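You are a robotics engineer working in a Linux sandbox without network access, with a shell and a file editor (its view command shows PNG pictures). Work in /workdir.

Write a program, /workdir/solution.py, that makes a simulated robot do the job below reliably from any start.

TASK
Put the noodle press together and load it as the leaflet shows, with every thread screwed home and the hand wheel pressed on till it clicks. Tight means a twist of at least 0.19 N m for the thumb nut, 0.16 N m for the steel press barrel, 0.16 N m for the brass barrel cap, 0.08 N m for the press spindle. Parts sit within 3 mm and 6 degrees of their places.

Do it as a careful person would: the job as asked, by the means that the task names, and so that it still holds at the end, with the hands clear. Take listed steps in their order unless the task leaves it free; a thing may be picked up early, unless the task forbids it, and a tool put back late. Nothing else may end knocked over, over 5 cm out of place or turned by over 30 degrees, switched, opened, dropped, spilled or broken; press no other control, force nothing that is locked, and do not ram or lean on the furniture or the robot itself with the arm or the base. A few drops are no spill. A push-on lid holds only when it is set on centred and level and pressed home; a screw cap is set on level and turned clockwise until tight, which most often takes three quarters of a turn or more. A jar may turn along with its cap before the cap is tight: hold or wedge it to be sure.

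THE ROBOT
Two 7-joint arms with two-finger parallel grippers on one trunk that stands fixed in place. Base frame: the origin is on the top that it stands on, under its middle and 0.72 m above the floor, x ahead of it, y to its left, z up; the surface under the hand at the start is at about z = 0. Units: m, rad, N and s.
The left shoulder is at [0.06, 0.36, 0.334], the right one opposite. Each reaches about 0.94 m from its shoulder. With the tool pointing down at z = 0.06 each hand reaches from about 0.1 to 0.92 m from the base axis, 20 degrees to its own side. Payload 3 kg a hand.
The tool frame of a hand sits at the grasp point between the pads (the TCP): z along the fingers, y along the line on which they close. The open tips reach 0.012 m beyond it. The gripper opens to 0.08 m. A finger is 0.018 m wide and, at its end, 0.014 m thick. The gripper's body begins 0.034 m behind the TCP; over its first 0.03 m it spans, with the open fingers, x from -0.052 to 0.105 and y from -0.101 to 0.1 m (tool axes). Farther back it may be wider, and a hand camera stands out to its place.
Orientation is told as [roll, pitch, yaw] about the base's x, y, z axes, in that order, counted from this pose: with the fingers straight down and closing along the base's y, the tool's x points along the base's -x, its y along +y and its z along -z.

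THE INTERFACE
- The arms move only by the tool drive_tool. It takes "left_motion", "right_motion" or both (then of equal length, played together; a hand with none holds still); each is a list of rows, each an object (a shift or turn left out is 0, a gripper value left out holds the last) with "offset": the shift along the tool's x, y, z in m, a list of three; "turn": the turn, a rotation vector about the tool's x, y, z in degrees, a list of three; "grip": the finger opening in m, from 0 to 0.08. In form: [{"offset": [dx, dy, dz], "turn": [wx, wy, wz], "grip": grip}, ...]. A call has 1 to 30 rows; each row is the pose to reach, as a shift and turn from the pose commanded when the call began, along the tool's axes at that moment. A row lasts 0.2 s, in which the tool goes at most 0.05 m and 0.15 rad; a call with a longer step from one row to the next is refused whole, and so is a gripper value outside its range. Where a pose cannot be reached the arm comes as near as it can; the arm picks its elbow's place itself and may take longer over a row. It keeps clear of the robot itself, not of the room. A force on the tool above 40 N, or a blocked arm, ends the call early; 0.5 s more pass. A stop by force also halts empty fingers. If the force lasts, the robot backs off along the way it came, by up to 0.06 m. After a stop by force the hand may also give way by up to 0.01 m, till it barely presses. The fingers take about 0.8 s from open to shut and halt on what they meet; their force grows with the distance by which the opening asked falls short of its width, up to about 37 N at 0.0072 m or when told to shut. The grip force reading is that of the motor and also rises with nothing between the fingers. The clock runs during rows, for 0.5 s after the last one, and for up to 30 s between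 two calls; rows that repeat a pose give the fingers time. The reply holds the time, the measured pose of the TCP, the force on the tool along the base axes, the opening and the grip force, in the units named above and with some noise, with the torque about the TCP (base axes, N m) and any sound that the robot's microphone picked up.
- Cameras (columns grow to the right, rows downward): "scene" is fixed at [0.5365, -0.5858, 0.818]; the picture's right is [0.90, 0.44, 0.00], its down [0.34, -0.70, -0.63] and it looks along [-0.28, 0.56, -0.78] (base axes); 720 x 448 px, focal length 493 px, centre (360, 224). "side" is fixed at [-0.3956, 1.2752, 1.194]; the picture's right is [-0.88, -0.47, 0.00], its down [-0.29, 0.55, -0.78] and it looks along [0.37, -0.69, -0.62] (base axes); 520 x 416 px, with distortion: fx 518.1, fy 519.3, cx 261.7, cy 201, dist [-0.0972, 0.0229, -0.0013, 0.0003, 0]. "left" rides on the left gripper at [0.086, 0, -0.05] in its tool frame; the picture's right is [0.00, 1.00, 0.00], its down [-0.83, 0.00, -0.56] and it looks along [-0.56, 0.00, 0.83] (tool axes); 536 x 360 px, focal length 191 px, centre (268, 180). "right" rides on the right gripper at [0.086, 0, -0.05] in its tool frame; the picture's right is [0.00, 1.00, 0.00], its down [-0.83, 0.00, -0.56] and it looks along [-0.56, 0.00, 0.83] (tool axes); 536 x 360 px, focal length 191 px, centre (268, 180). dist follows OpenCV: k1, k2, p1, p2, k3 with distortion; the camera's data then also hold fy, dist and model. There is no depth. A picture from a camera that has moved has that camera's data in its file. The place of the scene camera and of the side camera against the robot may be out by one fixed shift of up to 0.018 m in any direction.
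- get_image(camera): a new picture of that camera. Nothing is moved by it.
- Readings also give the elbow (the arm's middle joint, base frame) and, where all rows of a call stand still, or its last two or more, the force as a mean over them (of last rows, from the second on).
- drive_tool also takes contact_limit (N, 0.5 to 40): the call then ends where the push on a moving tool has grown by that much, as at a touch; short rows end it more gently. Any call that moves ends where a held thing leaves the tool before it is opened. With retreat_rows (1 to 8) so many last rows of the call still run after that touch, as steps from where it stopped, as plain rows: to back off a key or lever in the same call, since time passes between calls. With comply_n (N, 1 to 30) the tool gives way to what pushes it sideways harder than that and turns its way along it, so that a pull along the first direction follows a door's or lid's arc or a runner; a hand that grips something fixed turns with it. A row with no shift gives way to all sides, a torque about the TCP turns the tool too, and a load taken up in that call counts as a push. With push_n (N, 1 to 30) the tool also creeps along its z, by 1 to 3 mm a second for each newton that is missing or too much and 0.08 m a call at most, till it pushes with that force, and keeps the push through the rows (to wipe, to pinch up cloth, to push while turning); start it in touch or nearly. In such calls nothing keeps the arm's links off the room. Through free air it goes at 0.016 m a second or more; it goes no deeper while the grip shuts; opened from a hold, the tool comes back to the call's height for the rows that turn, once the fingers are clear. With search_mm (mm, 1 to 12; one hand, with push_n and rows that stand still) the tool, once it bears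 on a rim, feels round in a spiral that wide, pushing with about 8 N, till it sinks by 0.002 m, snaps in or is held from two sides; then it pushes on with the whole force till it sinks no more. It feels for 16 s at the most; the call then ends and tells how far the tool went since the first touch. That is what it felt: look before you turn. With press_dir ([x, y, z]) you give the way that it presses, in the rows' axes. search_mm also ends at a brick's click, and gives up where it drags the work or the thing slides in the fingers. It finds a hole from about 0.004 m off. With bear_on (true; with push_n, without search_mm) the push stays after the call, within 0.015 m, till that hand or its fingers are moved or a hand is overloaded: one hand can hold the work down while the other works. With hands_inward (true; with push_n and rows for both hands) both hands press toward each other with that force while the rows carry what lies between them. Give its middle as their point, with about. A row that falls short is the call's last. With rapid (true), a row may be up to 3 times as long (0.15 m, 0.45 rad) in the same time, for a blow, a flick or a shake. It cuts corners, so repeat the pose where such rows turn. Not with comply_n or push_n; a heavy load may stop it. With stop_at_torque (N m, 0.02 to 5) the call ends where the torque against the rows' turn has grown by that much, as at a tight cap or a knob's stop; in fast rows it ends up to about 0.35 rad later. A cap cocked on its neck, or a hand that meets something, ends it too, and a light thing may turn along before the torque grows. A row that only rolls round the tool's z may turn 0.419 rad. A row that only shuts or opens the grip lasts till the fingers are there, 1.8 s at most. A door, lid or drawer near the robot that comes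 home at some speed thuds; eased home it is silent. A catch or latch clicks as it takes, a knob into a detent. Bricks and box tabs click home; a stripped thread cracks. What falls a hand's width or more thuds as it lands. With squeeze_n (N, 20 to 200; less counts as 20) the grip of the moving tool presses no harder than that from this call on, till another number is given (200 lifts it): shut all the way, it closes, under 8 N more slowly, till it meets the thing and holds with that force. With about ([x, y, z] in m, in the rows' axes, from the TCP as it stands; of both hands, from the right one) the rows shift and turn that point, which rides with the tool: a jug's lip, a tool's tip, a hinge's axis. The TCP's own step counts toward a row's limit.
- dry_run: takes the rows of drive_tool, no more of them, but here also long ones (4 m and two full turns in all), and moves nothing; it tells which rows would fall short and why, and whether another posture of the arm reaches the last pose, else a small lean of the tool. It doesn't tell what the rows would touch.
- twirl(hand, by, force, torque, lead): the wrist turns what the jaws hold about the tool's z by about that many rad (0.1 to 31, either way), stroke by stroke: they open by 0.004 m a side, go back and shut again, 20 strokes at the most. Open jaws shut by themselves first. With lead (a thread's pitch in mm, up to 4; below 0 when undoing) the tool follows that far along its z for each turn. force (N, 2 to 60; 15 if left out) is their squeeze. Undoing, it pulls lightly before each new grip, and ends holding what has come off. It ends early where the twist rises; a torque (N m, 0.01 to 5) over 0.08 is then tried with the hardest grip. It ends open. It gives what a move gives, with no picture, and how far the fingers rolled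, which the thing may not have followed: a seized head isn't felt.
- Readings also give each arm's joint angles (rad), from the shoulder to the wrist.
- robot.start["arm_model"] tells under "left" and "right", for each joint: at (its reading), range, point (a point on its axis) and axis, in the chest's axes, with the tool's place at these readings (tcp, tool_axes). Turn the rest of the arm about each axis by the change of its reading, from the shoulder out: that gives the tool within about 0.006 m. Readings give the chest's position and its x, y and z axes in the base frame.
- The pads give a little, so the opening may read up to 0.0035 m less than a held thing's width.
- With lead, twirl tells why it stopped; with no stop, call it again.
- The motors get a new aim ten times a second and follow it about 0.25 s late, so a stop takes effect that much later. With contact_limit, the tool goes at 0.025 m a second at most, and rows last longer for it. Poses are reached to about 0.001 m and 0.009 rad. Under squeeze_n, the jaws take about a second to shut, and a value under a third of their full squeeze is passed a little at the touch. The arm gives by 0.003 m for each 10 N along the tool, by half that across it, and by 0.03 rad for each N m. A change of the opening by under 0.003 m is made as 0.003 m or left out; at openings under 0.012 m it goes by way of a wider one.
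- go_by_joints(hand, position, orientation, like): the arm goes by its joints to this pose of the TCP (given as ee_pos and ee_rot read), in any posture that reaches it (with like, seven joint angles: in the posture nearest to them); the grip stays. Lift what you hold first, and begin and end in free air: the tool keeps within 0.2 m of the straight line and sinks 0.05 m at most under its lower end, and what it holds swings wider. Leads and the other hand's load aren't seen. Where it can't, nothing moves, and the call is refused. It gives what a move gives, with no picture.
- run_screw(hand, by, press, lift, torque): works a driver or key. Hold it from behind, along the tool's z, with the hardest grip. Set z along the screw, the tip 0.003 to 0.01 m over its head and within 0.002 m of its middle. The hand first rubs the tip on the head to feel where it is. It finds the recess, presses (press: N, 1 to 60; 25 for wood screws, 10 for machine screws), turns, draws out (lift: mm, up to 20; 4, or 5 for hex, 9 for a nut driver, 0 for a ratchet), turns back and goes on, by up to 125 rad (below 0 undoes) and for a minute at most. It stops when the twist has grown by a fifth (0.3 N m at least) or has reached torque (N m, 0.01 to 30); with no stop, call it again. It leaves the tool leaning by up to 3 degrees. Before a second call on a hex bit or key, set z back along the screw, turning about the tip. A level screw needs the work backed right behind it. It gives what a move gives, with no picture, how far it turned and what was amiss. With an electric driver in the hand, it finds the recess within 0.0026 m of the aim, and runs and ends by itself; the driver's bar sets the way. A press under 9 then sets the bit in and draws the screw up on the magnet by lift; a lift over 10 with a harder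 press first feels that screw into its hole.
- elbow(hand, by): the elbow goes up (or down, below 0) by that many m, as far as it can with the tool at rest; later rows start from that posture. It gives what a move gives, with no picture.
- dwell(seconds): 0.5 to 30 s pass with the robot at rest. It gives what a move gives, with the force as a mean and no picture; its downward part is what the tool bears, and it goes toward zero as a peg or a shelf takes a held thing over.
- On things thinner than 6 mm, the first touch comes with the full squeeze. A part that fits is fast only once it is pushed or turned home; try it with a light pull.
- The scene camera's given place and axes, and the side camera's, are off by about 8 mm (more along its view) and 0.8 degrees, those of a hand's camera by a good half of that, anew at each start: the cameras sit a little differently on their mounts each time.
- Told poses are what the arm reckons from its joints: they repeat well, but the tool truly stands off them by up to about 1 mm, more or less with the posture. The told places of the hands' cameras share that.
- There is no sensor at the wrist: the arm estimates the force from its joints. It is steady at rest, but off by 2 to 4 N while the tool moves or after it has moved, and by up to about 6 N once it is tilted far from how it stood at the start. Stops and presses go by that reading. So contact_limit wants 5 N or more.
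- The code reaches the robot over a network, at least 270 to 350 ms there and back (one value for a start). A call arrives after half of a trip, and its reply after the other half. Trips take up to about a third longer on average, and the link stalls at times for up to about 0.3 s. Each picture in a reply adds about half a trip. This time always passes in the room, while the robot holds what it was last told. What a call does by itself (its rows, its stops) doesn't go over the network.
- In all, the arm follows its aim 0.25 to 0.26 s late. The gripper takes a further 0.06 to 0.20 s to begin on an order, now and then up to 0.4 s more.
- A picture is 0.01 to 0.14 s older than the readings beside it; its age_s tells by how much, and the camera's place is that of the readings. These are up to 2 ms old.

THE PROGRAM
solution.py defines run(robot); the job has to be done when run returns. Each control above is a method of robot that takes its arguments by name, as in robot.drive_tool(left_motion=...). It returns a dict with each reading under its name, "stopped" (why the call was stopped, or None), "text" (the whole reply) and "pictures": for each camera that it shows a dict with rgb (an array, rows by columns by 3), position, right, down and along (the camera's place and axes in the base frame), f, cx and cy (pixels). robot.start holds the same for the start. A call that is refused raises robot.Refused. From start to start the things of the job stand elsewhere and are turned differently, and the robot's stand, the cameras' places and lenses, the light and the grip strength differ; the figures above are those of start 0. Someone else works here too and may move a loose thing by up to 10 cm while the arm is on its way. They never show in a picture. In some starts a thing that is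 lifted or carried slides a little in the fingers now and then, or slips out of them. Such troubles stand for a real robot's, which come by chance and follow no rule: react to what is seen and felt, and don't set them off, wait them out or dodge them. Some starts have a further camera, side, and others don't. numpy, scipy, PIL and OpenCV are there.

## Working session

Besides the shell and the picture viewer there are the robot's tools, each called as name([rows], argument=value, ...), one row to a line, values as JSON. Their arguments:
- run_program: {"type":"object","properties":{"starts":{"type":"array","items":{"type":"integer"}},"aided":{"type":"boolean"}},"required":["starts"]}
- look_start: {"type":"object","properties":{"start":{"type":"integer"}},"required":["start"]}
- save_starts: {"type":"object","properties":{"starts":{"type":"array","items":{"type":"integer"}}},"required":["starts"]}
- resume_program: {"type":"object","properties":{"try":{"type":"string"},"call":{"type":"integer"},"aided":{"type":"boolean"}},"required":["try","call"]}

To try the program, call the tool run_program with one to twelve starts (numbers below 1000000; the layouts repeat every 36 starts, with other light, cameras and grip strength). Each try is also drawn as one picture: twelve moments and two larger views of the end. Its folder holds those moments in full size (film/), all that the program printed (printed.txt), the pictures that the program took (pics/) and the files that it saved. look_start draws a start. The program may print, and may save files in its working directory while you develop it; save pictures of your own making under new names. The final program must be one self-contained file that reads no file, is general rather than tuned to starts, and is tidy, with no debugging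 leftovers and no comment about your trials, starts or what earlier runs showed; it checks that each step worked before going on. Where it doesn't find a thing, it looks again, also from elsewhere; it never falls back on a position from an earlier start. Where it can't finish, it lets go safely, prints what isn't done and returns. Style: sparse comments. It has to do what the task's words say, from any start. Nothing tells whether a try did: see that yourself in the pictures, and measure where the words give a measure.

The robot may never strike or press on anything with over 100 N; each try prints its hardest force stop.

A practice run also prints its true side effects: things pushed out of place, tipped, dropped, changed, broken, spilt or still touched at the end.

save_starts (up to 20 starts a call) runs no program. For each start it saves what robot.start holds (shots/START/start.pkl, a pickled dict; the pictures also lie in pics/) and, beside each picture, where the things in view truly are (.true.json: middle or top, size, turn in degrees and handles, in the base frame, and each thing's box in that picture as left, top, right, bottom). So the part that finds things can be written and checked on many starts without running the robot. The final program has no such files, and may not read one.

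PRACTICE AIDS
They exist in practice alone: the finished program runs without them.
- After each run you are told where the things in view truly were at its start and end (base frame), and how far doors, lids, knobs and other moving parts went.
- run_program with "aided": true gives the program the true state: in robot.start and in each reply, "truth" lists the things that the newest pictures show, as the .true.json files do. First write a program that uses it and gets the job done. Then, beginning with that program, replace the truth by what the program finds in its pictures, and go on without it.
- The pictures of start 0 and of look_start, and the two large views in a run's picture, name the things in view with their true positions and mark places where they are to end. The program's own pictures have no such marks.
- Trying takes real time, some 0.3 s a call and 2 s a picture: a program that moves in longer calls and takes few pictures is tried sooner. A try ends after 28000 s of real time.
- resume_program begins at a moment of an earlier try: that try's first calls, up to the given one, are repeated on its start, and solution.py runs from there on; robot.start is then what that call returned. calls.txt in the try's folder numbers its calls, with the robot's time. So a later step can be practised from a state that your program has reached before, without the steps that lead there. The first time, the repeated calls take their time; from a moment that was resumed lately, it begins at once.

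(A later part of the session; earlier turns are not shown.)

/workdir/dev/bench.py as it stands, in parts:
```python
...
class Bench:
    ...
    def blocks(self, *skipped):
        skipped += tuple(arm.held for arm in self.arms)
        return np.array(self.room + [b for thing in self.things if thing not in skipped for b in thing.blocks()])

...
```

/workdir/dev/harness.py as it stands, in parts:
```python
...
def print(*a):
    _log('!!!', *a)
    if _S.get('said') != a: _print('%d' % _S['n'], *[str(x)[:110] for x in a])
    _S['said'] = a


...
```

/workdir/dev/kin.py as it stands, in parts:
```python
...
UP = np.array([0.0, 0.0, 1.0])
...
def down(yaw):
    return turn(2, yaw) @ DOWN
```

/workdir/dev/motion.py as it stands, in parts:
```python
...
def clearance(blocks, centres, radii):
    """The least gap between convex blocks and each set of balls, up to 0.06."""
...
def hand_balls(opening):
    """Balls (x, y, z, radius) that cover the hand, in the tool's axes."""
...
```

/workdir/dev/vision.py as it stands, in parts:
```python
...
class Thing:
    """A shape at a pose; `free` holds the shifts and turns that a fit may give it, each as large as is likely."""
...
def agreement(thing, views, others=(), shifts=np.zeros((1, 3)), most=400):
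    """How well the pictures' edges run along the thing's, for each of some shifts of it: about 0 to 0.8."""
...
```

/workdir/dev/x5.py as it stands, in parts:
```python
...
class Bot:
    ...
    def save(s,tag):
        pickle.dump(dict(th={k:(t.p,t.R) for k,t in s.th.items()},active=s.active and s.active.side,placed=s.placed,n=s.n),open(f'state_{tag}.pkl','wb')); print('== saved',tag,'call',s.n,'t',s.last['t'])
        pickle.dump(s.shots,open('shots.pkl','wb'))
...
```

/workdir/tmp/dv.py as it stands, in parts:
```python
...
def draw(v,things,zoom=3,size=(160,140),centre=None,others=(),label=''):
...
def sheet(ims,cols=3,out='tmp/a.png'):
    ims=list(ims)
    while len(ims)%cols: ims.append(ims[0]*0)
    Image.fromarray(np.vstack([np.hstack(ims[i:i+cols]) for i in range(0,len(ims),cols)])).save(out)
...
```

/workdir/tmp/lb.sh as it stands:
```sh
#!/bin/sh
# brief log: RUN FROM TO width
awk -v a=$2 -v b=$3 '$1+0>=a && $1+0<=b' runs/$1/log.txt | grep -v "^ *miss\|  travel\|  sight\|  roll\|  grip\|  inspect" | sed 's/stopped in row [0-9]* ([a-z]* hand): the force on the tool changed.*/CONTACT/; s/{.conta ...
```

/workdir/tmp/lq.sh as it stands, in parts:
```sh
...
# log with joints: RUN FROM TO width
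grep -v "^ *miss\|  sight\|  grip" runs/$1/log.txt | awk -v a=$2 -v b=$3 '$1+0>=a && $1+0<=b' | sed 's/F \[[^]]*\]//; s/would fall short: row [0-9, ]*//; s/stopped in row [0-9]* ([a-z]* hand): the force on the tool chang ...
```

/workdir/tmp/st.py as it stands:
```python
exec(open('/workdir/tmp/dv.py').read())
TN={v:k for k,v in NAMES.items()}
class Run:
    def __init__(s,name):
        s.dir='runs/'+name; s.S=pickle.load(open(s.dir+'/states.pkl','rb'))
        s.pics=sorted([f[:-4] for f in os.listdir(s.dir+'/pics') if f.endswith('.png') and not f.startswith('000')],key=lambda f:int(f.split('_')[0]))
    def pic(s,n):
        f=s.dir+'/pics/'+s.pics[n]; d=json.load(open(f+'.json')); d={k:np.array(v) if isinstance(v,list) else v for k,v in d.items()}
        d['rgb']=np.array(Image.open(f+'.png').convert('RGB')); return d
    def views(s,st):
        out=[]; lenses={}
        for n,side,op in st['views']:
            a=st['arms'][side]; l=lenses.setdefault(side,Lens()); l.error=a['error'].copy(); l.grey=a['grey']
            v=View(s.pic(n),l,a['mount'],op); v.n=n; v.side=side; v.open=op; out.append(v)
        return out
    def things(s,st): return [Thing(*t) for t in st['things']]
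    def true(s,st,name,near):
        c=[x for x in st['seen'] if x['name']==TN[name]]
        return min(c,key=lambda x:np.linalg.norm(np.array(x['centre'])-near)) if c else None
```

```bash
cd /workdir && cat tmp/dv.py | head -30; cat > tmp/c1.py <<'E'
exec(open('/workdir/tmp/st.py').read())
np.set_printoptions(precision=1,suppress=True,linewidth=200)
for run,n,p,yaws in (('027_start42',346,(385,0,43.6),(30,-1,-31)),('027_start70',289,(312,83,38),(-60,-120))):
    r=Run(run); st=[s for s in r.S if s['n']<=n][-1]
    p=np.array(p)/1000
    for t in r.things(st):
        if np.linalg.norm(t.middle-p)<0.3:
            print(t.name,t.p*1000,'yaw',np.degrees(t.yaw).round(),[ (clearance(t.blocks(),(p+hand_balls(0.06)[:,:3]@down(np.radians(y)).T)[None],hand_balls(0.06)[:,3])*1000).round(1)[0] for y in yaws])
    print()
E
OMP_NUM_THREADS=1 python3 tmp/c1.py; ls runs/027_start42 runs/027_start42/film
```

```text
import sys,pickle,os,glob,json
os.chdir('/workdir')
for f in ('kin','motion','vision','shapes','find'):
    if os.path.exists(f'dev/{f}.py'): exec(open(f'dev/{f}.py').read())
from PIL import Image
np.set_printoptions(precision=2,suppress=True,linewidth=170)
def mount_of(start,h):
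    pic=start['pictures'][h]; R=Rotation.from_euler('xyz',start[h+'_ee_rot']).as_matrix()@DOWN
    return R.T@(pic['position']-start[h+'_ee_pos']), R.T@Rotation.from_matrix(np.stack([pic[k] for k in('right','down','along')],1)).as_matrix()
def load(run,s):
    start=pickle.load(open(f'shots/{s%36}/start.pkl','rb')); S=pickle.load(open(run+'/shots.pkl','rb'))
    lens={h:Lens() for h in('left','right','scene')}
    V=[View(x['pic'],lens[x['cam']],mount_of(start,x['cam']) if x['cam']!='scene' else None,x['last'].get(x['cam']+'_opening',0.08)) for x in S]
    for v,x in zip(V,S): v.tag=x['tag']; v.cam=x['cam']
    return V,lens
def draw(v,things,zoom=3,size=(160,140),centre=None,others=(),label=''):
    c=v.project(things[0].p+[0,0,0.01]) if centre is None else np.array(centre,float)
    o=np.round(c-np.array(size)/2)
    M=np.array([[zoom,0,(0.5-o[0])*zoom-0.5],[0,zoom,(0.5-o[1])*zoom-0.5]],float)
    im=cv2.warpAffine(v.rgb.astype(np.uint8),M,(int(size[0]*zoom),int(size[1]*zoom)),flags=cv2.INTER_CUBIC)
    for t in things:
        P,n=t.outline(v,[x for x in others if x is not t])
        for u in v.project(P): cv2.circle(im,tuple(np.round((M@np.r_[u,1])*16).astype(int)),14,(255,0,255),-1,cv2.LINE_AA,4)
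    cv2.putText(im,label,(3,15),0,0.5,(255,255,0))
    return im
def sheet(ims,cols=3,out='tmp/a.png'):
    ims=list(ims)
    while len(ims)%cols: ims.append(ims[0]*0)
    Image.fromarray(np.vstack([np.hstack(ims[i:i+cols]) for i in range(0,len(ims),cols)])).save(out)
def measure(items,views,lenses=(),reaches=(3,2,2,1.5,1.5,1.2),sig=1.5):
base [265.   -0.9   0.2] yaw 90.0 [np.float64(38.9), np.float64(43.4), np.float64(38.5)]
leaflet [436.3 -52.5   0. ] yaw 1.0 [np.float64(33.0), np.float64(45.6), np.float64(30.8)]
rack [344.1 240.3   0. ] yaw 99.0 [np.float64(60.0), np.float64(60.0), np.float64(60.0)]
bridge [385.3  -0.2   0. ] yaw 90.0 [np.float64(12.1), np.float64(12.1), np.float64(12.1)]
dish [265.4  -0.2  10. ] yaw 44.0 [np.float64(37.8), np.float64(41.1), np.float64(38.1)]
die [ 160.8 -168.     0. ] yaw 0.0 [np.float64(60.0), np.float64(60.0), np.float64(60.0)]
nut [200.1 214.2   0. ] yaw 0.0 [np.float64(60.0), np.float64(60.0), np.float64(60.0)]
nut [187.3 129.2   0. ] yaw 0.0 [np.float64(60.0), np.float64(60.0), np.float64(60.0)]
wheel [104.6 -27.6   0. ] yaw 0.0 [np.float64(60.0), np.float64(60.0), np.float64(60.0)]
piston [ 384.2 -154.9    0. ] yaw 0.0 [np.float64(55.8), np.float64(55.8), np.float64(55.8)]
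leg [264.6 -69.6  11.5] yaw 89.0 [np.float64(14.7), np.float64(39.6), np.float64(43.8)]
leg [265.9  68.5  11.8] yaw 91.0 [np.float64(44.0), np.float64(35.6), np.float64(13.3)]
spindle [365.7 158.7  17.8] yaw 3.0 [np.float64(52.2), np.float64(52.2), np.float64(60.0)]

base [313.6 -51.1  -0.8] yaw 90.0 [np.float64(22.2), np.float64(22.1)]
rack [446.9 174.4   0. ] yaw 95.0 [np.float64(50.0), np.float64(54.1)]
dish [315.  -50.9   9.7] yaw 45.0 [np.float64(42.1), np.float64(42.2)]
cap [159.6 -43.5   0. ] yaw 0.0 [np.float64(60.0), np.float64(60.0)]
die [ 282.6 -189.3    0. ] yaw 0.0 [np.float64(60.0), np.float64(60.0)]
nut [311.   82.7   0. ] yaw 0.0 [np.float64(13.6), np.float64(14.1)]
nut [367.3 115.9   0. ] yaw 0.0 [np.float64(11.0), np.float64(27.6)]
piston [  98.7 -117.5    0. ] yaw 0.0 [np.float64(60.0), np.float64(60.0)]
spindle [ 401.3 -207.     5.6] yaw 158.0 [np.float64(60.0), np.float64(60.0)]
leg [ 313.2 -118.9    9.4] yaw 91.0 [np.float64(60.0), np.float64(60.0)]
leg [314.8  17.5   9.9] yaw 91.0 [np.float64(10.5), np.float64(11.1)]
bridge [312.9 -51.1  74.4] yaw 90.0 [np.float64(3.4), np.float64(3.4)]

runs/027_start42:
calls.txt
film
film.png
log.txt
pics
printed.txt
solution.py
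states.pkl

runs/027_start42/film:
00_0s.png
01_49s.png
02_86s.png
03_173s.png
04_307s.png
05_509s.png
06_701s.png
07_1085s.png
08_1429s.png
09_1817s.png
10_2165s.png
11_2705s.png
```

```bash
cd /workdir && cat > tmp/c2.py <<'E'
exec(open('/workdir/tmp/st.py').read())
r=Run('027_start42')
ims=[r.pic(n)['rgb'] for n in (67,68,69,71)]
a=np.vstack([np.hstack(ims[:2]),np.hstack(ims[2:])])
f=np.array(Image.open('runs/027_start42/film/06_701s.png').convert('RGB')); print(f.shape)
f=cv2.resize(f,(a.shape[1],int(f.shape[0]*a.shape[1]/f.shape[1])))
Image.fromarray(np.vstack([a,f])).save('tmp/a.png')
E
OMP_NUM_THREADS=1 python3 tmp/c2.py
```

```text
(400, 640, 3)
```

View /workdir/tmp/a.png

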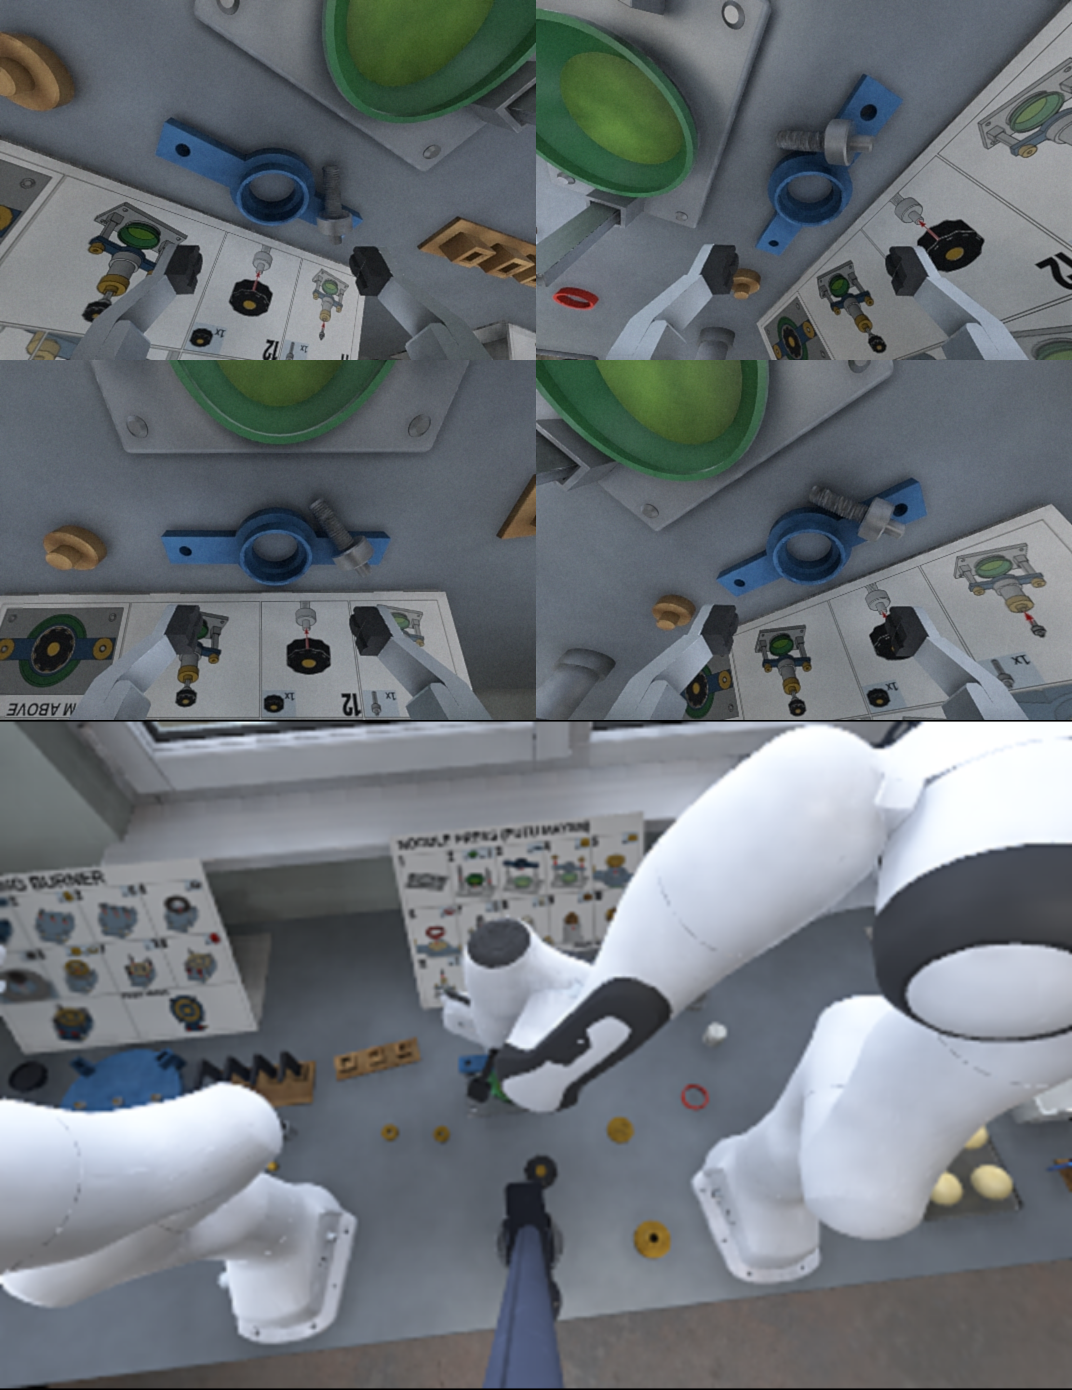

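```bash
cd /workdir && grep "found\|TAKE\|took\|feel\|refit\|HUNT\|hunted\|seek\|!!!\|DELIVER" runs/027_start42/log.txt | awk '$1+0<=230' | cut -c1-260;  grep "spindle" runs/027_start42/log.txt | awk '$1+0>230 && $1+0<1000' | cut -c1-260
```

```text
  76  106.8 found base p[266.   -0.6   0. ] yaw 90.0 tilt 0.0 1.01
  76  106.8 found leaflet p[426.6 670.7   0. ] yaw 0.3 tilt 0.0 1.08
  76  106.8 found leaflet p[ 296.6 -939.9    0. ] yaw 0.0 tilt 0.0 1.06
  76  106.8 found leaflet p[436.3 -52.5   0. ] yaw 0.8 tilt 0.0 0.92
  76  106.8 found rack p[342.9 240.4   0. ] yaw 99.2 tilt 0.0 1.05
  76  106.8 found bridge p[385.5  -0.9   0. ] yaw 90.0 tilt 0.0 TRUE c[385.   0.  10.] foot 0 yaw -90.0 tilt 0 0.95
  76  106.8 found dish p[ 79.7 107.1   0. ] yaw 0.0 tilt 0.0 TRUE c[ 79. 108.  11.] foot 0 yaw -89.0 tilt 0 1.01
  76  106.8 found ring p[ 205.9 -307.8    0. ] yaw 0.0 tilt 0.0 TRUE c[ 206. -306.    4.] foot 0 yaw 107.0 tilt 0 0.80
  76  106.8 found cap p[ -14.7 -186.9    0. ] yaw 0.0 tilt 0.0 TRUE c[ -15. -185.   13.] foot 0 yaw 95.0 tilt 0 0.96
  76  106.8 found die p[ 162.4 -169.3    0. ] yaw 0.0 tilt 0.0 TRUE c[ 162. -168.    4.] foot 0 yaw -60.0 tilt 0 1.06
  76  106.8 found nut p[199.7 213.    0. ] yaw 0.0 tilt 0.0 TRUE c[199. 214.   8.] foot 0 yaw 92.0 tilt 0 1.04
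  76  106.8 found nut p[187.1 127.2   0. ] yaw 0.0 tilt 0.0 TRUE c[187. 128.   8.] foot 0 yaw -31.0 tilt 0 1.01
  76  106.8 found wheel p[106.5 -29.7   0. ] yaw 0.0 tilt 0.0 TRUE c[106. -29.   9.] foot 0 yaw -29.0 tilt 0 1.09
  76  106.8 found piston p[ 385.6 -154.8    0. ] yaw 0.0 tilt 0.0 TRUE c[ 385. -153.   11.] foot 0 yaw -138.0 tilt 0 1.01
  76  106.8 found dough p[ 313.2 -365.7    0. ] yaw 0.0 tilt 0.0 TRUE c[ 313. -365.   17.] foot 0 yaw 9.0 tilt 0 0.92
  76  106.8 found barrel p[ 403.6 -352.     0. ] yaw 0.0 tilt 0.0 TRUE c[ 403. -351.   32.] foot 0 yaw 6.0 tilt 0 0.90
  76  106.8 found spindle p[296.3  37.7  17.8] yaw 151.4 tilt 97.0 TRUE c[322.  24.  15.] foot -2 yaw -32.0 tilt 99 0.95
  76  106.8 found leg p[342.9 240.4   5. ] yaw 99.2 tilt 0.0 TRUE c[343. 240.  48.] foot 5 yaw -81.0 tilt 0 0.81
  76  106.8 found leg p[335.  289.8   5. ] yaw 99.2 tilt 0.0 TRUE c[335. 290.  48.] foot 5 yaw -81.0 tilt 0 0.66
 127  214.8 TAKE spindle p[296.3  37.7  17.8] yaw 151.4 tilt 97.0 TRUE c[322.  24.  15.] foot -2 yaw -32.0 tilt 99 {'aside': True}
 136  251.5 refit 1.28 spindle p[295.8  39.9  18. ] yaw 150.1 tilt 97.4 TRUE c[322.  24.  15.] foot -2 yaw -32.0 tilt 99 views [28, 29]
 142  260.3 feel 1.04 moved [-0. -0. -0.] [-0. -0.  0.] spindle p[295.5  39.9  62.7] yaw 150.1 tilt 97.3 TRUE c[322.  25.  60.] foot 43 yaw -26.0 tilt 99 view 30
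 142  260.3 took with left goal spindle p[ 320.5 -259.7    5.6] yaw 135.0 tilt 80.0 TRUE c[322.  25.   hold [-45.   -0.  -13.5]
 142  260.3 DELIVER left
 145  264.2 !!! it is not in the fingers
 145  264.2 HUNT spindle p[295.9  38.9   0. ] yaw 150.1 tilt 97.3 TRUE c[368.  42.  18.] foot -11 yaw 111.0 tilt 64
 163  295.0 seek [('spindle p[148.4 112.1  17.8] yaw -41.5 tilt 97.0 TRUE c[368.', '0.51'), ('spindle p[134.8 -34.1  17.8] yaw -46.2 tilt 97.0 TRUE c[368.', '0.45'), ('spindle p[317.1  72.1  15.6] yaw -179.3 tilt 80.0 TRUE c[368', '0.41'), ('spindle p[398.7 -5
 179  336.0 seek [('spindle p[210.6  81.9  27.8] yaw 176.1 tilt 97.0 TRUE c[368.', '0.51'), ('spindle p[209.4  70.8  15.6] yaw -10.1 tilt 80.0 TRUE c[368.', '0.50')]
 188  354.9 seek [('spindle p[258.7  21.9  27.8] yaw 3.8 tilt 97.0 TRUE c[368.  ', '0.84'), ('spindle p[218.4 -23.4  17.8] yaw 90.9 tilt 97.0 TRUE c[368. ', '0.66'), ('spindle p[229.2  -6.5   0. ] yaw 0.0 tilt 0.0 TRUE c[368.  4', '0.65'), ('spindle p[212.  -6
 188  354.9 hunted spindle p[258.7  21.9  27.8] yaw 3.8 tilt 97.0 TRUE c[368.  42.  18.] foot -11 yaw 111.0 tilt 64
 188  354.9 TAKE spindle p[258.7  21.9  27.8] yaw 3.8 tilt 97.0 TRUE c[368.  42.  18.] foot -11 yaw 111.0 tilt 64 {'aside': True}
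 198  400.6 refit 0.30 spindle p[264.4  27.3  27.5] yaw -10.4 tilt 96.9 TRUE c[368.  42.  18.] foot -11 yaw 111.0 tilt 64 views [40, 41]
 198  400.6 !!! it was not where it had been
 198  400.6 HUNT spindle p[258.7  21.9  27.8] yaw 3.8 tilt 97.0 TRUE c[368.  42.  18.] foot -11 yaw 111.0 tilt 64
 214  422.1 seek [('spindle p[215.5  73.1  15.6] yaw -3.1 tilt 80.0 TRUE c[368. ', '0.45'), ('spindle p[366.3 163.7  17.8] yaw 4.3 tilt 97.0 TRUE c[368.  ', '0.44'), ('spindle p[350.1  14.6   5.6] yaw 39.9 tilt 80.0 TRUE c[368. ', '0.44'), ('spindle p[359.3 22
 222  442.6 seek [('spindle p[365.7 158.7  17.8] yaw 3.4 tilt 97.0 TRUE c[368.  ', '0.66'), ('spindle p[337.1  35.2  17.8] yaw -179.7 tilt 97.0 TRUE c[368', '0.54'), ('spindle p[276.2 -47.8   0. ] yaw 0.0 tilt 0.0 TRUE c[368.  4', '0.53')]
 222  442.6 hunted spindle p[365.7 158.7  17.8] yaw 3.4 tilt 97.0 TRUE c[368.  42.  18.] foot -11 yaw 111.0 tilt 64
 222  442.6 TAKE dish p[ 79.4 109.9   0. ] yaw 0.0 tilt 0.0 TRUE c[ 79. 108.  11.] foot 0 yaw -89.0 tilt 0 {}
 229  468.1 !!! catch dish: the left arm was held up on its way
 229  468.1 TAKE dish p[ 79.4 109.9   0. ] yaw 0.0 tilt 0.0 TRUE c[ 79. 108.  11.] foot 0 yaw -89.0 tilt 0 {}
 938 2130.2 === BUILD ('spindle', 0) cpu 191
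 938 2130.2 TAKE spindle p[365.7 158.7  17.8] yaw 3.4 tilt 97.0 TRUE c[359.  40.  11.] foot -8 yaw 89.0 tilt 80 {}
 949 2179.5 refit 0.11 spindle p[375.2 171.6  17.9] yaw -5.7 tilt 97.2 TRUE c[359.  40.  11.] foot -8 yaw 89.0 tilt 80 views [175, 176]
 949 2179.5 !!! spindle: it was not where it had been
 949 2179.5 HUNT spindle p[365.7 158.7  17.8] yaw 3.4 tilt 97.0 TRUE c[359.  40.  11.] foot -8 yaw 89.0 tilt 80
 966 2204.1 seek [('spindle p[387.5  39.3   5.6] yaw 178.3 tilt 80.0 TRUE c[359.', '0.96'), ('spindle p[216.5  45.7  17.8] yaw -170.8 tilt 97.0 TRUE c[359', '0.52'), ('spindle p[217.6 -45.3  27.8] yaw 178.2 tilt 97.0 TRUE c[359.', '0.47'), ('spindle p[217.   4
 974 2224.6 seek [('spindle p[388.   39.8   5.6] yaw 177.7 tilt 80.0 TRUE c[359.', '1.31'), ('spindle p[276.1  92.4  17.8] yaw 82.7 tilt 97.0 TRUE c[359. ', '0.68'), ('spindle p[317.5 -23.   17.8] yaw 80.3 tilt 97.0 TRUE c[359. ', '0.67')]
 974 2224.6 hunted spindle p[388.   39.8   5.6] yaw 177.7 tilt 80.0 TRUE c[359.  40.  11.] foot -8 yaw 89.0 tilt 80
 974 2224.6 TAKE spindle p[388.   39.8   5.6] yaw 177.7 tilt 80.0 TRUE c[359.  40.  11.] foot -8 yaw 89.0 tilt 80 {}
 980 2259.0 refit 1.38 spindle p[388.1  39.8   5.6] yaw 177.4 tilt 79.8 TRUE c[359.  40.  11.] foot -8 yaw 89.0 tilt 80 views [183]
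 986 2268.0 feel 0.83 moved [ 0. -0.  0.] [-0. -0.  0.] spindle p[386.9  39.1  50.1] yaw 176.8 tilt 79.8 TRUE c[359.  40.  56.] foot 37 yaw 89.0 tilt 80 view 184
 986 2268.0 took with left goal spindle p[ 160.5 -161.8    5.6] yaw 135.0 tilt 80.0 TRUE c[359.  40.   hold [41.1 -0.  10.4]
 992 2276.1 feel 0.81 moved [ 0.  0. -0.] [-0.  0. -0.] spindle p[ 160.9 -160.7   45.4] yaw 136.1 tilt 80.1 TRUE c[ 140. -141.   51.] foot 33 yaw 47.0 tilt 80 view 185
```

```bash
cd /workdir && for f in runs/02[3-7]_*/log.txt; do grep -v "^ *miss\|  dry" $f | grep -B4 -A1 "not in the fingers" | grep "left the tool\|HUNT\|feel" | sed "s#^#$(echo $f | cut -d/ -f2) #; s/F \[[^]]*\]//; s/q \[[^]]*\]//; s/stopped in row/row/; s/ (.* hand): the held thing left the tool.*//" | cut -c1-170; done | grep -v feel
```

```text
024_start0  505 1173.5    take l [132.8 192.3  63.3] [  0.  49. -75.]  open 1.4 0N q   row 4
024_start0  505 1175.0 HUNT die p[133.4 192.7   0. ] yaw 0.0 tilt 0.0 TRUE c[132. 192.   4.] foot 0 yaw -176.0 tilt 0
024_start21  213  330.6    take l [421.4 248.6 107. ] [  0.  -0. -98.]  open 0.0 26N q   row 4
024_start21  213  332.1 HUNT leg p[420.3 249.    0. ] yaw 81.6 tilt 0.0 TRUE c[422. 247.  48.] foot 5 yaw -99.0 tilt 1
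024_start21  290  443.6    travel l [426.   20.4  93.8] [   0.    0. -154.]  open 38.8 0N   row 1
024_start21  290  445.8 HUNT bridge p[424.3  20.8   0. ] yaw 71.3 tilt 0.0 TRUE c[411.  25.  10.] foot 0 yaw -108.0 tilt 1
024_start21  594 1302.5    travel l [309.4 -19.5 164.5] [  0.   0. 165.]  open 0.0 25N   row 4
024_start21  594 1304.0 HUNT ring p[312.8  -0.1   0. ] yaw 0.0 tilt 0.1 TRUE c[238.  -3.   7.] foot 0 yaw -169.0 tilt 8
024_start26  587 1379.3 HUNT dough p[ 452.4 -196.6    0. ] yaw -0.0 tilt 0.1 TRUE c[ 451. -199.   17.] foot 0 yaw -80.0 tilt 0
024_start26  671 1509.1 HUNT dough p[314.5  -0.2   0. ] yaw 15.0 tilt 0.2 TRUE c[314.  -2. 192.] foot 175 yaw -66.0 tilt 0
024_start26  710 1573.3 HUNT dough p[314.2  -0.1   0. ] yaw -75.1 tilt 0.4 TRUE c[315.   0. 109.] foot 92 yaw -69.0 tilt 0
024_start30  473 1064.8    take l [ 246.9 -178.9   60.3] [  0.   0. -90.]  open 11.1 0N q   row 4
024_start30  473 1066.5 HUNT die p[ 246.  -178.6    0. ] yaw 0.0 tilt 0.0 TRUE c[ 246. -178.    4.] foot 0 yaw 73.0 tilt 0
024_start30  554 1173.4    travel l [332.    6.4 163.5] [  0.  -0. -74.]  open 0.0 34N   row 8
024_start30  554 1176.8 HUNT ring p[312.2  -0.    0. ] yaw -0.0 tilt 0.1 TRUE c[265. -42.  29.] foot 10 yaw -173.0 tilt 148
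025_start13  245  398.5    _newdrive r [420.6 -39.6  67.8] [  0.   0. 142.]  open 0.0 23N q   row 4
025_start13  245  400.3 HUNT bridge p[420.8 -39.7   0. ] yaw 82.5 tilt 0.0 TRUE c[422. -39.  10.] foot 0 yaw -95.0 tilt 0
025_start13  282  456.7    _newdrive r [422.  -39.4  68.5] [  0.   0. 145.]  open 17.9 0N q   row 4
025_start13  282  458.4 HUNT bridge p[422.4 -39.7   0. ] yaw 85.3 tilt 0.0 TRUE c[426. -41.  10.] foot 0 yaw -94.0 tilt 0
025_start13  472  947.3    _newdrive r [220.  139.2  59.7] [  0.   0. -15.]  open 0.0 26N q   row 4
025_start13  472  948.7 HUNT nut p[220.1 139.2   0. ] yaw -90.0 tilt 0.0 TRUE c[218. 134.   8.] foot 0 yaw 34.0 tilt 0
025_start13  592 1315.2    _newdrive r [191.5  52.2  60. ] [ -0.  -0. -15.]  open 18.5 0N q   row 4
025_start13  592 1316.9 HUNT die p[191.5  52.1   0. ] yaw 0.0 tilt 0.0 TRUE c[191.  54.   4.] foot 0 yaw -167.0 tilt 0
025_start13  627 1367.4    _newdrive r [190.7  52.8  60. ] [  0.   0. 120.]  open 17.2 0N q   row 4
025_start13  627 1369.2 HUNT die p[191.   52.9   0. ] yaw 0.0 tilt 0.0 TRUE c[189.  52.   4.] foot 0 yaw -166.0 tilt 0
025_start13  794 1708.2    _newdrive l [ 308.1 -164.9   46.1] [ -0.   0. 120.]  open 31.3 1N q   row 1
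025_start13  794 1709.2 HUNT dough p[ 307.9 -164.     0. ] yaw 0.0 tilt 0.0 TRUE c[ 308. -165.   29.] foot 12 yaw 77.0 tilt 0
025_start13  858 1813.3 HUNT dough p[ 309.3 -164.3    0. ] yaw -0.1 tilt 0.1 TRUE c[ 309. -165.   17.] foot 0 yaw 76.0 tilt 0
025_start2  624 1426.5 HUNT dough p[ 465.1 -344.7    0. ] yaw 0.0 tilt 0.2 TRUE c[ 465. -345.   17.] foot 0 yaw -122.0 tilt 0
025_start27  672 1484.9 HUNT dough p[263.7  48.5   0. ] yaw -103.6 tilt 0.1 TRUE c[265.  48. 198.] foot 181 yaw -54.0 tilt 0
025_start3  138  235.3    _newdrive l [142.9  -8.   68.9] [ -27.    0. -150.]  open 0.0 27N q   row 4
025_start3  138  237.2 HUNT dish p[121.6  29.6   0. ] yaw 0.0 tilt 0.0 TRUE c[141.  26.  11.] foot 0 yaw -81.0 tilt 1
025_start34  757 1608.2    _newdrive r [ 286.3 -256.7   34.4] [ 0. 29.  0.]  open 31.9 0N q   row 1
025_start34  757 1608.9 HUNT dough p[ 286.3 -256.9    0. ] yaw 0.0 tilt 0.0 TRUE c[ 286. -257.   17.] foot 0 yaw 158.0 tilt 0
025_start34  932 1774.3    _newdrive r [ 291.6 -271.4   20.7] [  0. -23. -85.]  open 31.1 0N q   row 1
025_start34  932 1775.0 HUNT dough p[ 294.9 -306.     0. ] yaw -84.8 tilt 92.2 TRUE c[ 293. -289.   16.] foot -8 yaw -177.0 tilt 88
025_start34  977 1856.5    _newdrive r [ 218.2 -247.4   30.4] [ -1.  48. -27.]  open 31.1 2N q   row 1
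025_start34  977 1857.4 HUNT dough p[ 187.2 -232.2    0. ] yaw 153.8 tilt 90.8 TRUE c[ 202. -240.   26.] foot 0 yaw -107.0 tilt 99
025_start34 1012 1919.4 HUNT dough p[ 200.8 -236.5    0. ] yaw 154.6 tilt 90.6 TRUE c[ 215. -244.   61.] foot 37 yaw -117.0 tilt 90
025_start6  549 1218.3    _newdrive l [248.8 -48.4 168.8] [ 0.  0. 12.]  open 0.0 26N q   heard: thud row 5
025_start6  549 1220.2 HUNT die p[247.8 -49.6   0. ] yaw 0.0 tilt 0.2 TRUE c[175. -73.   4.] foot 0 yaw -69.0 tilt 0
025_start6  687 1419.6    _newdrive l [ 384.2 -270.2  155.6] [  0.  -0. -99.]  open 3.6 0N q   row 4
025_start6  687 1422.2 HUNT barrel p[ 383.9 -271.6    0. ] yaw -0.1 tilt 0.0 TRUE c[ 460. -351.   43.] foot -9 yaw 31.0 tilt 49
025_start8  614 1371.2 HUNT dough p[314.3   0.9   0. ] yaw -14.4 tilt 0.4 TRUE c[314.   2. 198.] foot 181 yaw -144.0 tilt 1
027_start42  144  260.3    travel l [337.   14.6 143.2] [ -0.  17. 150.]  open 0.0 26N   heard: thud row 2
027_start42 1100 2561.0    take l [106.2 -29.6  59.4] [  0.   0. 150.]  open 0.0 5N q   row 4
027_start42 1101 2564.1 HUNT wheel p[106. -29.   0.] yaw 0.0 tilt 0.0 TRUE c[105. -28.   9.] foot 0 yaw -26.0 tilt 0
027_start43  590 1278.2    travel l [414.6  15.  101.6] [ -2. -21. 125.]  open 0.0 23N   row 20
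027_start43  591 1283.9 HUNT ring p[433.   24.5   0. ] yaw 0.0 tilt 0.2 TRUE c[424.  -1.   4.] foot 0 yaw 43.0 tilt 0
027_start43  673 1404.4    take l [ 473.4 -218.2   96.3] [-0. -0. 30.]  open 12.2 0N q   row 4
027_start43  674 1407.2 HUNT barrel p[ 473.8 -219.8    0. ] yaw 0.0 tilt 0.0 TRUE c[ 474. -218.   32.] foot 0 yaw -77.0 tilt 0
027_start47  265  420.0    travel r [370.4  45.9 138.2] [ -0.   0. 126.]  open 0.0 26N   row 3
027_start47  266  422.5 HUNT bridge p[369.9  45.9   0. ] yaw 102.1 tilt 0.1 TRUE c[414.  31.  10.] foot 0 yaw 103.0 tilt 0
027_start58  747 1726.6    take r [ 81.  143.6  61.2] [ 0. -0. 17.]  open 0.0 25N q   row 4
027_start58  748 1729.5 HUNT spindle p[121.  156.6   0. ] yaw -162.5 tilt 78.6 TRUE c[ 68. 141.  11.] foot -8 yaw 46.0 tilt 80
027_start63  664 1425.4 HUNT dough p[ 360.  -170.1    0. ] yaw -104.9 tilt 0.3 TRUE c[ 245. -238.   17.] foot 0 yaw 5.0 tilt 0
027_start63  718 1507.1 HUNT dough p[263.6  49.7   0. ] yaw 60.5 tilt 0.4 TRUE c[ 245. -231.   17.] foot 0 yaw 8.0 tilt 0
027_start67  495 1098.2    take l [ 301.3 -100.4   60.4] [  0.   0. -75.]  open 25.7 0N q   row 4
027_start67  496 1101.1 HUNT die p[ 300.3 -101.6    0. ] yaw 75.0 tilt 0.0 TRUE c[ 303. -100.    4.] foot 0 yaw 167.0 tilt 0
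027_start70  268  419.5    insert l [313.7 -48.4 119.7] [ -0.  -1. -45.]  open 18.2 0N q   row 3
027_start70  269  422.5 HUNT bridge p[313.  -49.7   0. ] yaw 90.2 tilt 0.3 TRUE c[314. -50.  84.] foot 74 yaw -90.0 tilt 0
027_start70  761 1652.2    take l [161.1 -44.3  60.3] [  0.   0. -60.]  open 33.7 0N q   row 4
027_start70  762 1655.2 HUNT cap p[159.8 -44.8   0. ] yaw 0.0 tilt 0.0 TRUE c[166. -37.  13.] foot 0 yaw -9.0 tilt 0
```

```bash
cd /workdir && tmp/lb.sh 027_start70 232 270 200; echo; tmp/lb.sh 027_start43 268 345 200 | grep -v "open 5.* 3.N $"
```

```text
 233  359.4    take l [437.3 -32.8  48.3] [ -0.   0. -45.] F [ 2.1  1.8 -0.2] open 62.0 0N 
 234  360.4    take l [437.6 -32.4  22.9] [  0.  -0. -45.] F [-0.8  0.   0.7] open 62.0 0N 
 236  364.6    take l [437.1 -32.9  68.3] [  0.  -0. -45.] F [ 0.2  2.5 -0.8] open 50.8 40N 
 237  366.2 feel 0.91 moved [-0.   0.1  0. ] [0.  0.  0.2] bridge p[436.6 -33.8  45.6] yaw 90.0 tilt 0.0 TRUE c[438. -33.  55.] foot 45 yaw -90.0 tilt 0 view 50
 237  366.2 took with left goal bridge p[314.5 -51.1  73.5] yaw 90.1 tilt 0.0 TRUE c[438. -33.  55.] f hold [-0.1  0.1 22.7]
 237  366.2 DELIVER left
 247  378.2 feel 0.95 moved [-0.  0. -0.] [ 0. -0. -0.] bridge p[314.5 -51.4 125.5] yaw 90.2 tilt 0.3 TRUE c[315. -50. 132.] foot 121 yaw -89.0 tilt 0 view 51
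 247  378.2 refit 0.87 base p[314.3 -51.   -1.5] yaw 89.9 tilt 0.0 
 248  378.2    insert l [315.1 -49.6 119.6] [  0.  -1. -45.] F [ 1.3  2.4 -1.6] open 50.5 39N 
 249  380.1    insert l [315.6 -50.  100.1] [  0.  -1. -45.] F [ 0.3  1.  -1.4] open 50.5 39N CONTACT
 250  383.4    insert l [314.6 -49.4 119.2] [  0.  -1. -45.] F [ 0.7  0.4 -0.4] open 50.5 39N 
 251  384.9    insert l [316.3 -51.1 119.7] [ -0.  -0. -45.] F [ 1.4  0.5 -0.5] open 50.5 39N 
 252  386.1    insert l [315.2 -50.4 101.5] [ -0.  -1. -45.] F [ 0.5  2.8 -0.5] open 50.5 39N stopped in row 13 (left hand): the force on the tool passed its limit at 40 N (the readings are from after
 253  389.3    insert l [315.5 -51.  118.1] [  0.  -1. -45.] F [ 0.   0.8 -1.8] open 50.5 39N 
 254  390.7    insert l [314.3 -48.8 119.9] [  0.  -1. -45.] F [-0.1  1.3 -2.5] open 50.5 39N 
 255  391.9    insert l [315.  -49.7  99.9] [  0.  -0. -45.] F [0.9 1.5 1.7] open 50.5 39N CONTACT
 256  395.2    insert l [314.2 -49.2 119.8] [  0.  -0. -45.] F [1.  1.2 0. ] open 50.5 39N 
 257  396.6    insert l [315.6 -49.6 119.5] [ -0.  -1. -45.] F [ 1.2  1.  -1.1] open 50.5 39N 
 258  397.9    insert l [316.4 -49.5 100. ] [ -0.  -0. -45.] F [1.4 1.4 0.5] open 50.5 40N CONTACT
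 259  401.2    insert l [315.4 -48.3 119.9] [  0.  -0. -45.] F [ 0.4  1.6 -1.8] open 50.5 39N 
 260  402.6    insert l [315.1 -51.3 119.4] [ -0.  -0. -45.] F [ 1.3  1.  -2. ] open 50.5 39N 
 261  403.8    insert l [314.3 -51.  100.4] [ -0.  -1. -45.] F [ 0.9  1.7 -2.6] open 50.5 40N CONTACT
 262  407.2    insert l [314.1 -50.8 119.9] [  0.  -0. -45.] F [ 1.8  1.3 -0.5] open 50.5 38N 
 263  408.6    insert l [316.  -51.1 118.7] [ -0.  -1. -45.] F [ 0.5  2.  -1.4] open 50.5 39N 
 264  410.0    insert l [316.8 -51.7 100.4] [ -0.  -0. -45.] F [1.1 2.  0.3] open 50.5 39N CONTACT
 265  413.4    insert l [315.8 -51.  119.4] [  0.  -0. -45.] F [-1.6 -0.3 -2.2] open 50.5 39N 
 266  414.8    insert l [314.1 -49.4 119.7] [ -0.  -0. -45.] F [-0.7 -0.8 -2. ] open 50.5 39N 
 267  416.0    insert l [313.9 -48.3 100.3] [  0.  -1. -45.] F [0.2 0.2 1. ] open 50.5 39N CONTACT
 268  419.5    insert l [313.7 -48.4 119.7] [ -0.  -1. -45.] F [1.1 1.1 1.4] open 18.2 0N stopped in row 3 (left hand): the held thing left the tool; the commanded pose is now the measured one
 269  422.5 !!! bridge: it is not in the fingers
 269  422.5 HUNT bridge p[313.  -49.7   0. ] yaw 90.2 tilt 0.3 TRUE c[314. -50.  84.] foot 74 yaw -90.0 tilt 0

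 269  423.7    take r [141.4 119.5  49. ] [ 0.  0. 75.] F [ 0.3 -0.4 -1. ] open 62.1 0N 
 270  424.8    take r [140.9 120.1  23.7] [ 0.  0. 75.] F [ 0.2  0.2 -0.7] open 62.1 0N 
 272  429.2    take r [140.8 119.6  68.6] [ 0.  0. 75.] F [-1.  -1.3 -2.5] open 50.8 29N 
 273  430.9 feel 1.00 moved [-0.2 -0.3 -0. ] [-0.  -0.  -0.3] bridge p[140.1 118.8  45.5] yaw -59.6 tilt 0.0 TRUE c[140. 119.  55.] foot 45 yaw -60.0 tilt 0 view 55
 273  430.9 took with right goal bridge p[317.2  99.4  73.7] yaw 90.6 tilt 0.0 TRUE c[140. 119.  55.] f hold [ 0.6 -0.3 23.2]
 273  430.9 DELIVER right
 282  442.5 feel 0.95 moved [-0.  -0.1 -0. ] [-0.   0.   0.2] bridge p[316.8 100.1 124.9] yaw -89.7 tilt 0.1 TRUE c[317. 100. 130.] foot 120 yaw -92.0 tilt 0 view 56
 282  442.5 refit 0.79 base p[315.1  99.7  -1.8] yaw 90.5 tilt 0.0 
 283  442.5    insert r [315.9 101.2 122.9] [ 0. -0. 45.] F [-1.6 -1.9  8.2] open 50.6 28N 
 284  444.4    insert r [315.6 101.2 122.7] [ 0. -1. 45.] F [-0.7 -1.   0.9] open 50.6 28N CONTACT
 285  445.9    insert r [316.3 101.2 122.7] [ 0.  0. 45.] F [-0.6 -0.6  4.8] open 50.6 28N 
 286  447.0    insert r [316.2 101.2 122.7] [ 0.  0. 45.] F [-0.5 -0.9 10.9] open 50.6 28N 
 287  448.2    insert r [316.  101.4 121.9] [ 0.  0. 45.] F [ 0.1 -0.8 -1.9] open 50.6 28N CONTACT
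 288  449.6    insert r [316.3 101.1 121.4] [-0.  0. 45.] F [ 0.6 -0.9 -1. ] open 50.6 28N 
 289  450.6    insert r [315.1  99.  118.8] [-0.  0. 45.] F [ 0.7 -0.5 -2.5] open 50.6 28N 
 290  451.8    insert r [315.1  99.9 113.2] [-0.  0. 45.] F [-0.1 -0.3 -0.3] open 50.6 29N CONTACT
 291  453.9    insert r [315.1  99.4 119.7] [ 0.  0. 45.] F [-0.3 -0.5 -1.7] open 50.6 28N 
 292  455.1    insert r [314.9 100.2 119.8] [ 0.  0. 45.] F [ 0.1 -2.2 -3. ] open 50.6 28N 
 293  456.3    insert r [315.2 100.8 113.9] [ 0. -0. 45.] F [ 0.3 -0.9 -0.9] open 50.6 28N CONTACT
 294  458.3    insert r [315.1 100.4 119.7] [-0.  0. 45.] F [-0.4 -0.3 -2.2] open 50.6 28N 
 295  459.3    insert r [316.9  99.9 119.6] [-0.  0. 45.] F [-0.4 -0.2 -0.9] open 50.6 28N 
 296  460.5    insert r [316.8 100.1 113.8] [ 0.  0. 45.] F [ 0.7 -1.  -0.5] open 50.6 29N CONTACT
 297  462.6    insert r [316.5 100.2 120.2] [-0.  0. 45.] F [ 1.1 -0.7 -2.5] open 50.6 28N 
 298  463.7    insert r [317.  100.6 119. ] [ 0.  0. 45.] F [ 1.6 -1.5 -3.5] open 50.6 28N 
 299  464.9    insert r [317.1 101.5 115.2] [ 0. -0. 45.] F [ 1.1 -1.7 -0.6] open 50.6 29N CONTACT
 300  466.6    insert r [317.  101.6 119.8] [-0.  0. 45.] F [ 1.3 -0.6 -2.3] open 50.6 28N 
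 301  467.6    insert r [315.1  98.2 120.2] [ 0.  0. 45.] F [ 1.1 -0.5 -1.9] open 50.6 28N 
 302  468.8    insert r [314.9  99.8 113.1] [ 0. -0. 45.] F [ 0.3 -0.4  0. ] open 50.6 28N CONTACT
 303  470.8    insert r [314.4  99.  120. ] [-0. -0. 45.] F [ 0.  -0.3 -2.8] open 50.6 28N 
 304  471.9    insert r [316.3 101.5 119.1] [ 0.  0. 45.] F [ 0.8 -2.7 -3. ] open 50.6 28N 
 305  473.1    insert r [316.2 102.2 116.3] [ 0.  0. 45.] F [ 0.5 -2.  -0.4] open 50.6 28N CONTACT
 306  474.7    insert r [316.  102.1 119.6] [-0.  0. 45.] F [-0.6 -0.8 -1.1] open 50.6 28N 
 307  475.7    insert r [316.   98.7 120.2] [ 0.  0. 45.] F [ 0.3  0.2 -1.9] open 50.6 29N 
 308  476.9    insert r [316.5  99.1 113.2] [ 0. -0. 45.] F [ 0.  -0.4  0.3] open 50.6 29N CONTACT
 309  478.9    insert r [316.4  98.5 120.2] [ 0.  0. 45.] F [ 0.  -0.3 -2.3] open 50.6 28N 
 310  479.9    insert r [313.7 101.1 119. ] [ 0.  0. 45.] F [ 0.9 -0.2 -0.7] open 50.6 28N 
 311  481.1    insert r [313.8 100.8 113.8] [ 0.  0. 45.] F [ 0.5 -1.5 -0.3] open 50.6 28N CONTACT
 312  483.1    insert r [313.9 100.6 119.3] [ 0.  0. 45.] F [ 0.4 -1.2 -1. ] open 50.6 28N 
 313  484.1    insert r [318.  100.1 120.1] [ 0.  0. 45.] F [ 0.3 -1.2 -1.9] open 50.6 28N 
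 314  485.3    insert r [317.5 100.  113.5] [ 0. -0. 45.] F [ 0.5 -1.6  0.5] open 50.6 28N CONTACT
 315  487.4    insert r [317.4  99.6 119.8] [ 0. -0. 45.] F [ 0.4 -1.5 -2.4] open 50.6 29N 
 316  488.4    insert r [318.1 101.8 119.2] [-0.  1. 45.] F [ 0.7 -4.7 -2.3] open 50.6 28N 
 317  489.6    insert r [318.5 102.4 116.5] [ 0.  1. 45.] F [ 0.2 -1.7 -0.5] open 50.6 28N CONTACT
 318  491.2    insert r [318.2 102.5 120. ] [-0.  0. 45.] F [ 0.8 -3.4 -2.2] open 50.6 28N 
 319  492.2    insert r [313.8  99.2 119.9] [ 0. -0. 45.] F [ 0.4 -0.6 -2.1] open 50.6 28N 
 320  493.4    insert r [314.4  98.7 113. ] [ 0. -0. 45.] F [ 0.6 -3.   0.7] open 50.6 28N CONTACT
 321  495.5    insert r [313.7  97.9 119.5] [-0.  0. 45.] F [ 0.8 -2.8 -2.3] open 50.6 28N 
 322  496.5    insert r [313.4  98.2 149.8] [-0.  0. 45.] F [-0.8 -0.3 -1. ] open 50.6 28N 
 322  497.5 !!! bridge: it would not go in
 322  497.5 DELIVER right
 328  505.8 feel 0.30 moved [ 0.1  0.1 -0. ] [-0.   0.   0.2] bridge p[140.6 119.9  40.3] yaw -120.2 tilt 0.3 TRUE c[142. 120.  47.] foot 21 yaw -123.0 tilt 12 view 58
 329  505.8    deliver r [140.5 120.7  31. ] [ 0.  0. 15.] F [-1.  -1.3 -1.6] open 50.6 28N 
 330  507.9    deliver r [141.  119.5  26.8] [ 0.  0. 15.] F [-0.8 -1.3 -0.3] open 50.6 28N CONTACT
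 339  520.8 refit 1.19 bridge p[139.8 119.4   0.7] yaw -123.6 tilt 0.0 TRUE c[140. 119.  10.] foot 0 yaw -124.0 tilt 0 
 339  520.8 TAKE bridge p[139.8 119.4   0.7] yaw -123.6 tilt 0.0 TRUE c[140. 119.  10.] foot 0 yaw -124.0 tilt 0 {}
```

```bash
cd /workdir && cat > tmp/c3.py <<'E'
exec(open('/workdir/tmp/st.py').read())
ims=[]
for run,ns in (('027_start70',(237,247)),('027_start43',(273,282))):
    r=Run(run)
    for n in ns:
        st=[s for s in r.S if s['n']==n and s['tag']=='feel'][0]
        v=r.views(st)[0]; a=st['arms'][v.side]
        part=Thing('bridge',v.p+v.R@a['hold'][0],v.R@a['hold'][1])
        steps=np.arange(-4,31)*0.0005
        print(run,n,v.p*1000,(agreement(part,[v],(),steps[:,None]*-UP)*100).round().astype(int))
        ims.append(draw(v,[part],2,(300,220),(268,220)))
sheet(ims,2)
E
OMP_NUM_THREADS=1 python3 tmp/c3.py; grep -v "^ *miss" runs/027_start43/log.txt | awk '$1+0>=274 && $1+0<=283' | cut -c1-150
```

```text
027_start70 237 [436.3  -33.7   68.38] [12 17 27 39 41 32 23 17 15 14 11  9  8  7  7  7  7  8  7  7  8 12 14 13 10  6  3  3  4  3  2  1  1  1  0]
027_start70 247 [314.49 -51.26 148.01] [14 17 26 40 46 37 27 20 17 15 12 10  8  8  8  8  8  8  8  8  8 12 16 17 13  8  5  5  6  6  5  4  3  3  3]
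027_start43 273 [139.99 119.44  68.55] [18 28 40 45 40 29 21 15 13 14 12 10  8  8  7  7  7  8  9 11 13 15 16 14 11  6  3  2  3  5  5  5  4  3  1]
027_start43 282 [317.16 100.79 147.79] [16 20 29 40 44 37 28 19 15 15 13 11  9  8  7  7  7  8  7  8  9 12 16 17 14  8  4  3  4  6  7  6  5  4  3]
 275  430.9    travel r [317.9  99.7 174.1] [ 0.  0. 45.] F [-0.1 -0.4 -1. ] open 50.8 29N q [ 1.   0.2  0.1  2.3 -0.   0.7  0.3]  
 276  433.8    travel r [318.2 100.7 147.4] [ 0.  0. 45.] F [ 1.1  0.6 -2.1] open 50.8 29N q [ 1.   0.2  0.1  2.3 -0.   0.6  0.3]  
 277  435.0    sight r [318.2 100.7 147.7] [ 0.  0. 45.] F [ 0.8  0.6 -2.1] open 50.8 29N q   
 279  436.2    roll r [317.8 100.4 147.6] [ -0.  -0. 136.] F [ 1.5  0.1 -1.2] open 50.6 28N q   
 281  438.8    roll r [318.4 100.7 147.8] [ 0.  0. 45.] F [-0.4 -1.2 -3.5] open 50.6 28N q   
 282  441.5    sight r [318.3 100.7 147.2] [ 0.  0. 45.] F [-0.4 -1.3 -3.8] open 50.6 28N q   
 282  442.5 feel 0.95 moved [-0.  -0.1 -0. ] [-0.   0.   0.2] bridge p[316.8 100.1 124.9] yaw -89.7 tilt 0.1 TRUE c[317. 100. 130.] foot 120 yaw -92.0
 282  442.5 refit 0.79 base p[315.1  99.7  -1.8] yaw 90.5 tilt 0.0 views [56, 57]
 283  442.5    insert r [315.9 101.2 122.9] [ 0. -0. 45.] F [-1.6 -1.9  8.2] open 50.6 28N q   
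```

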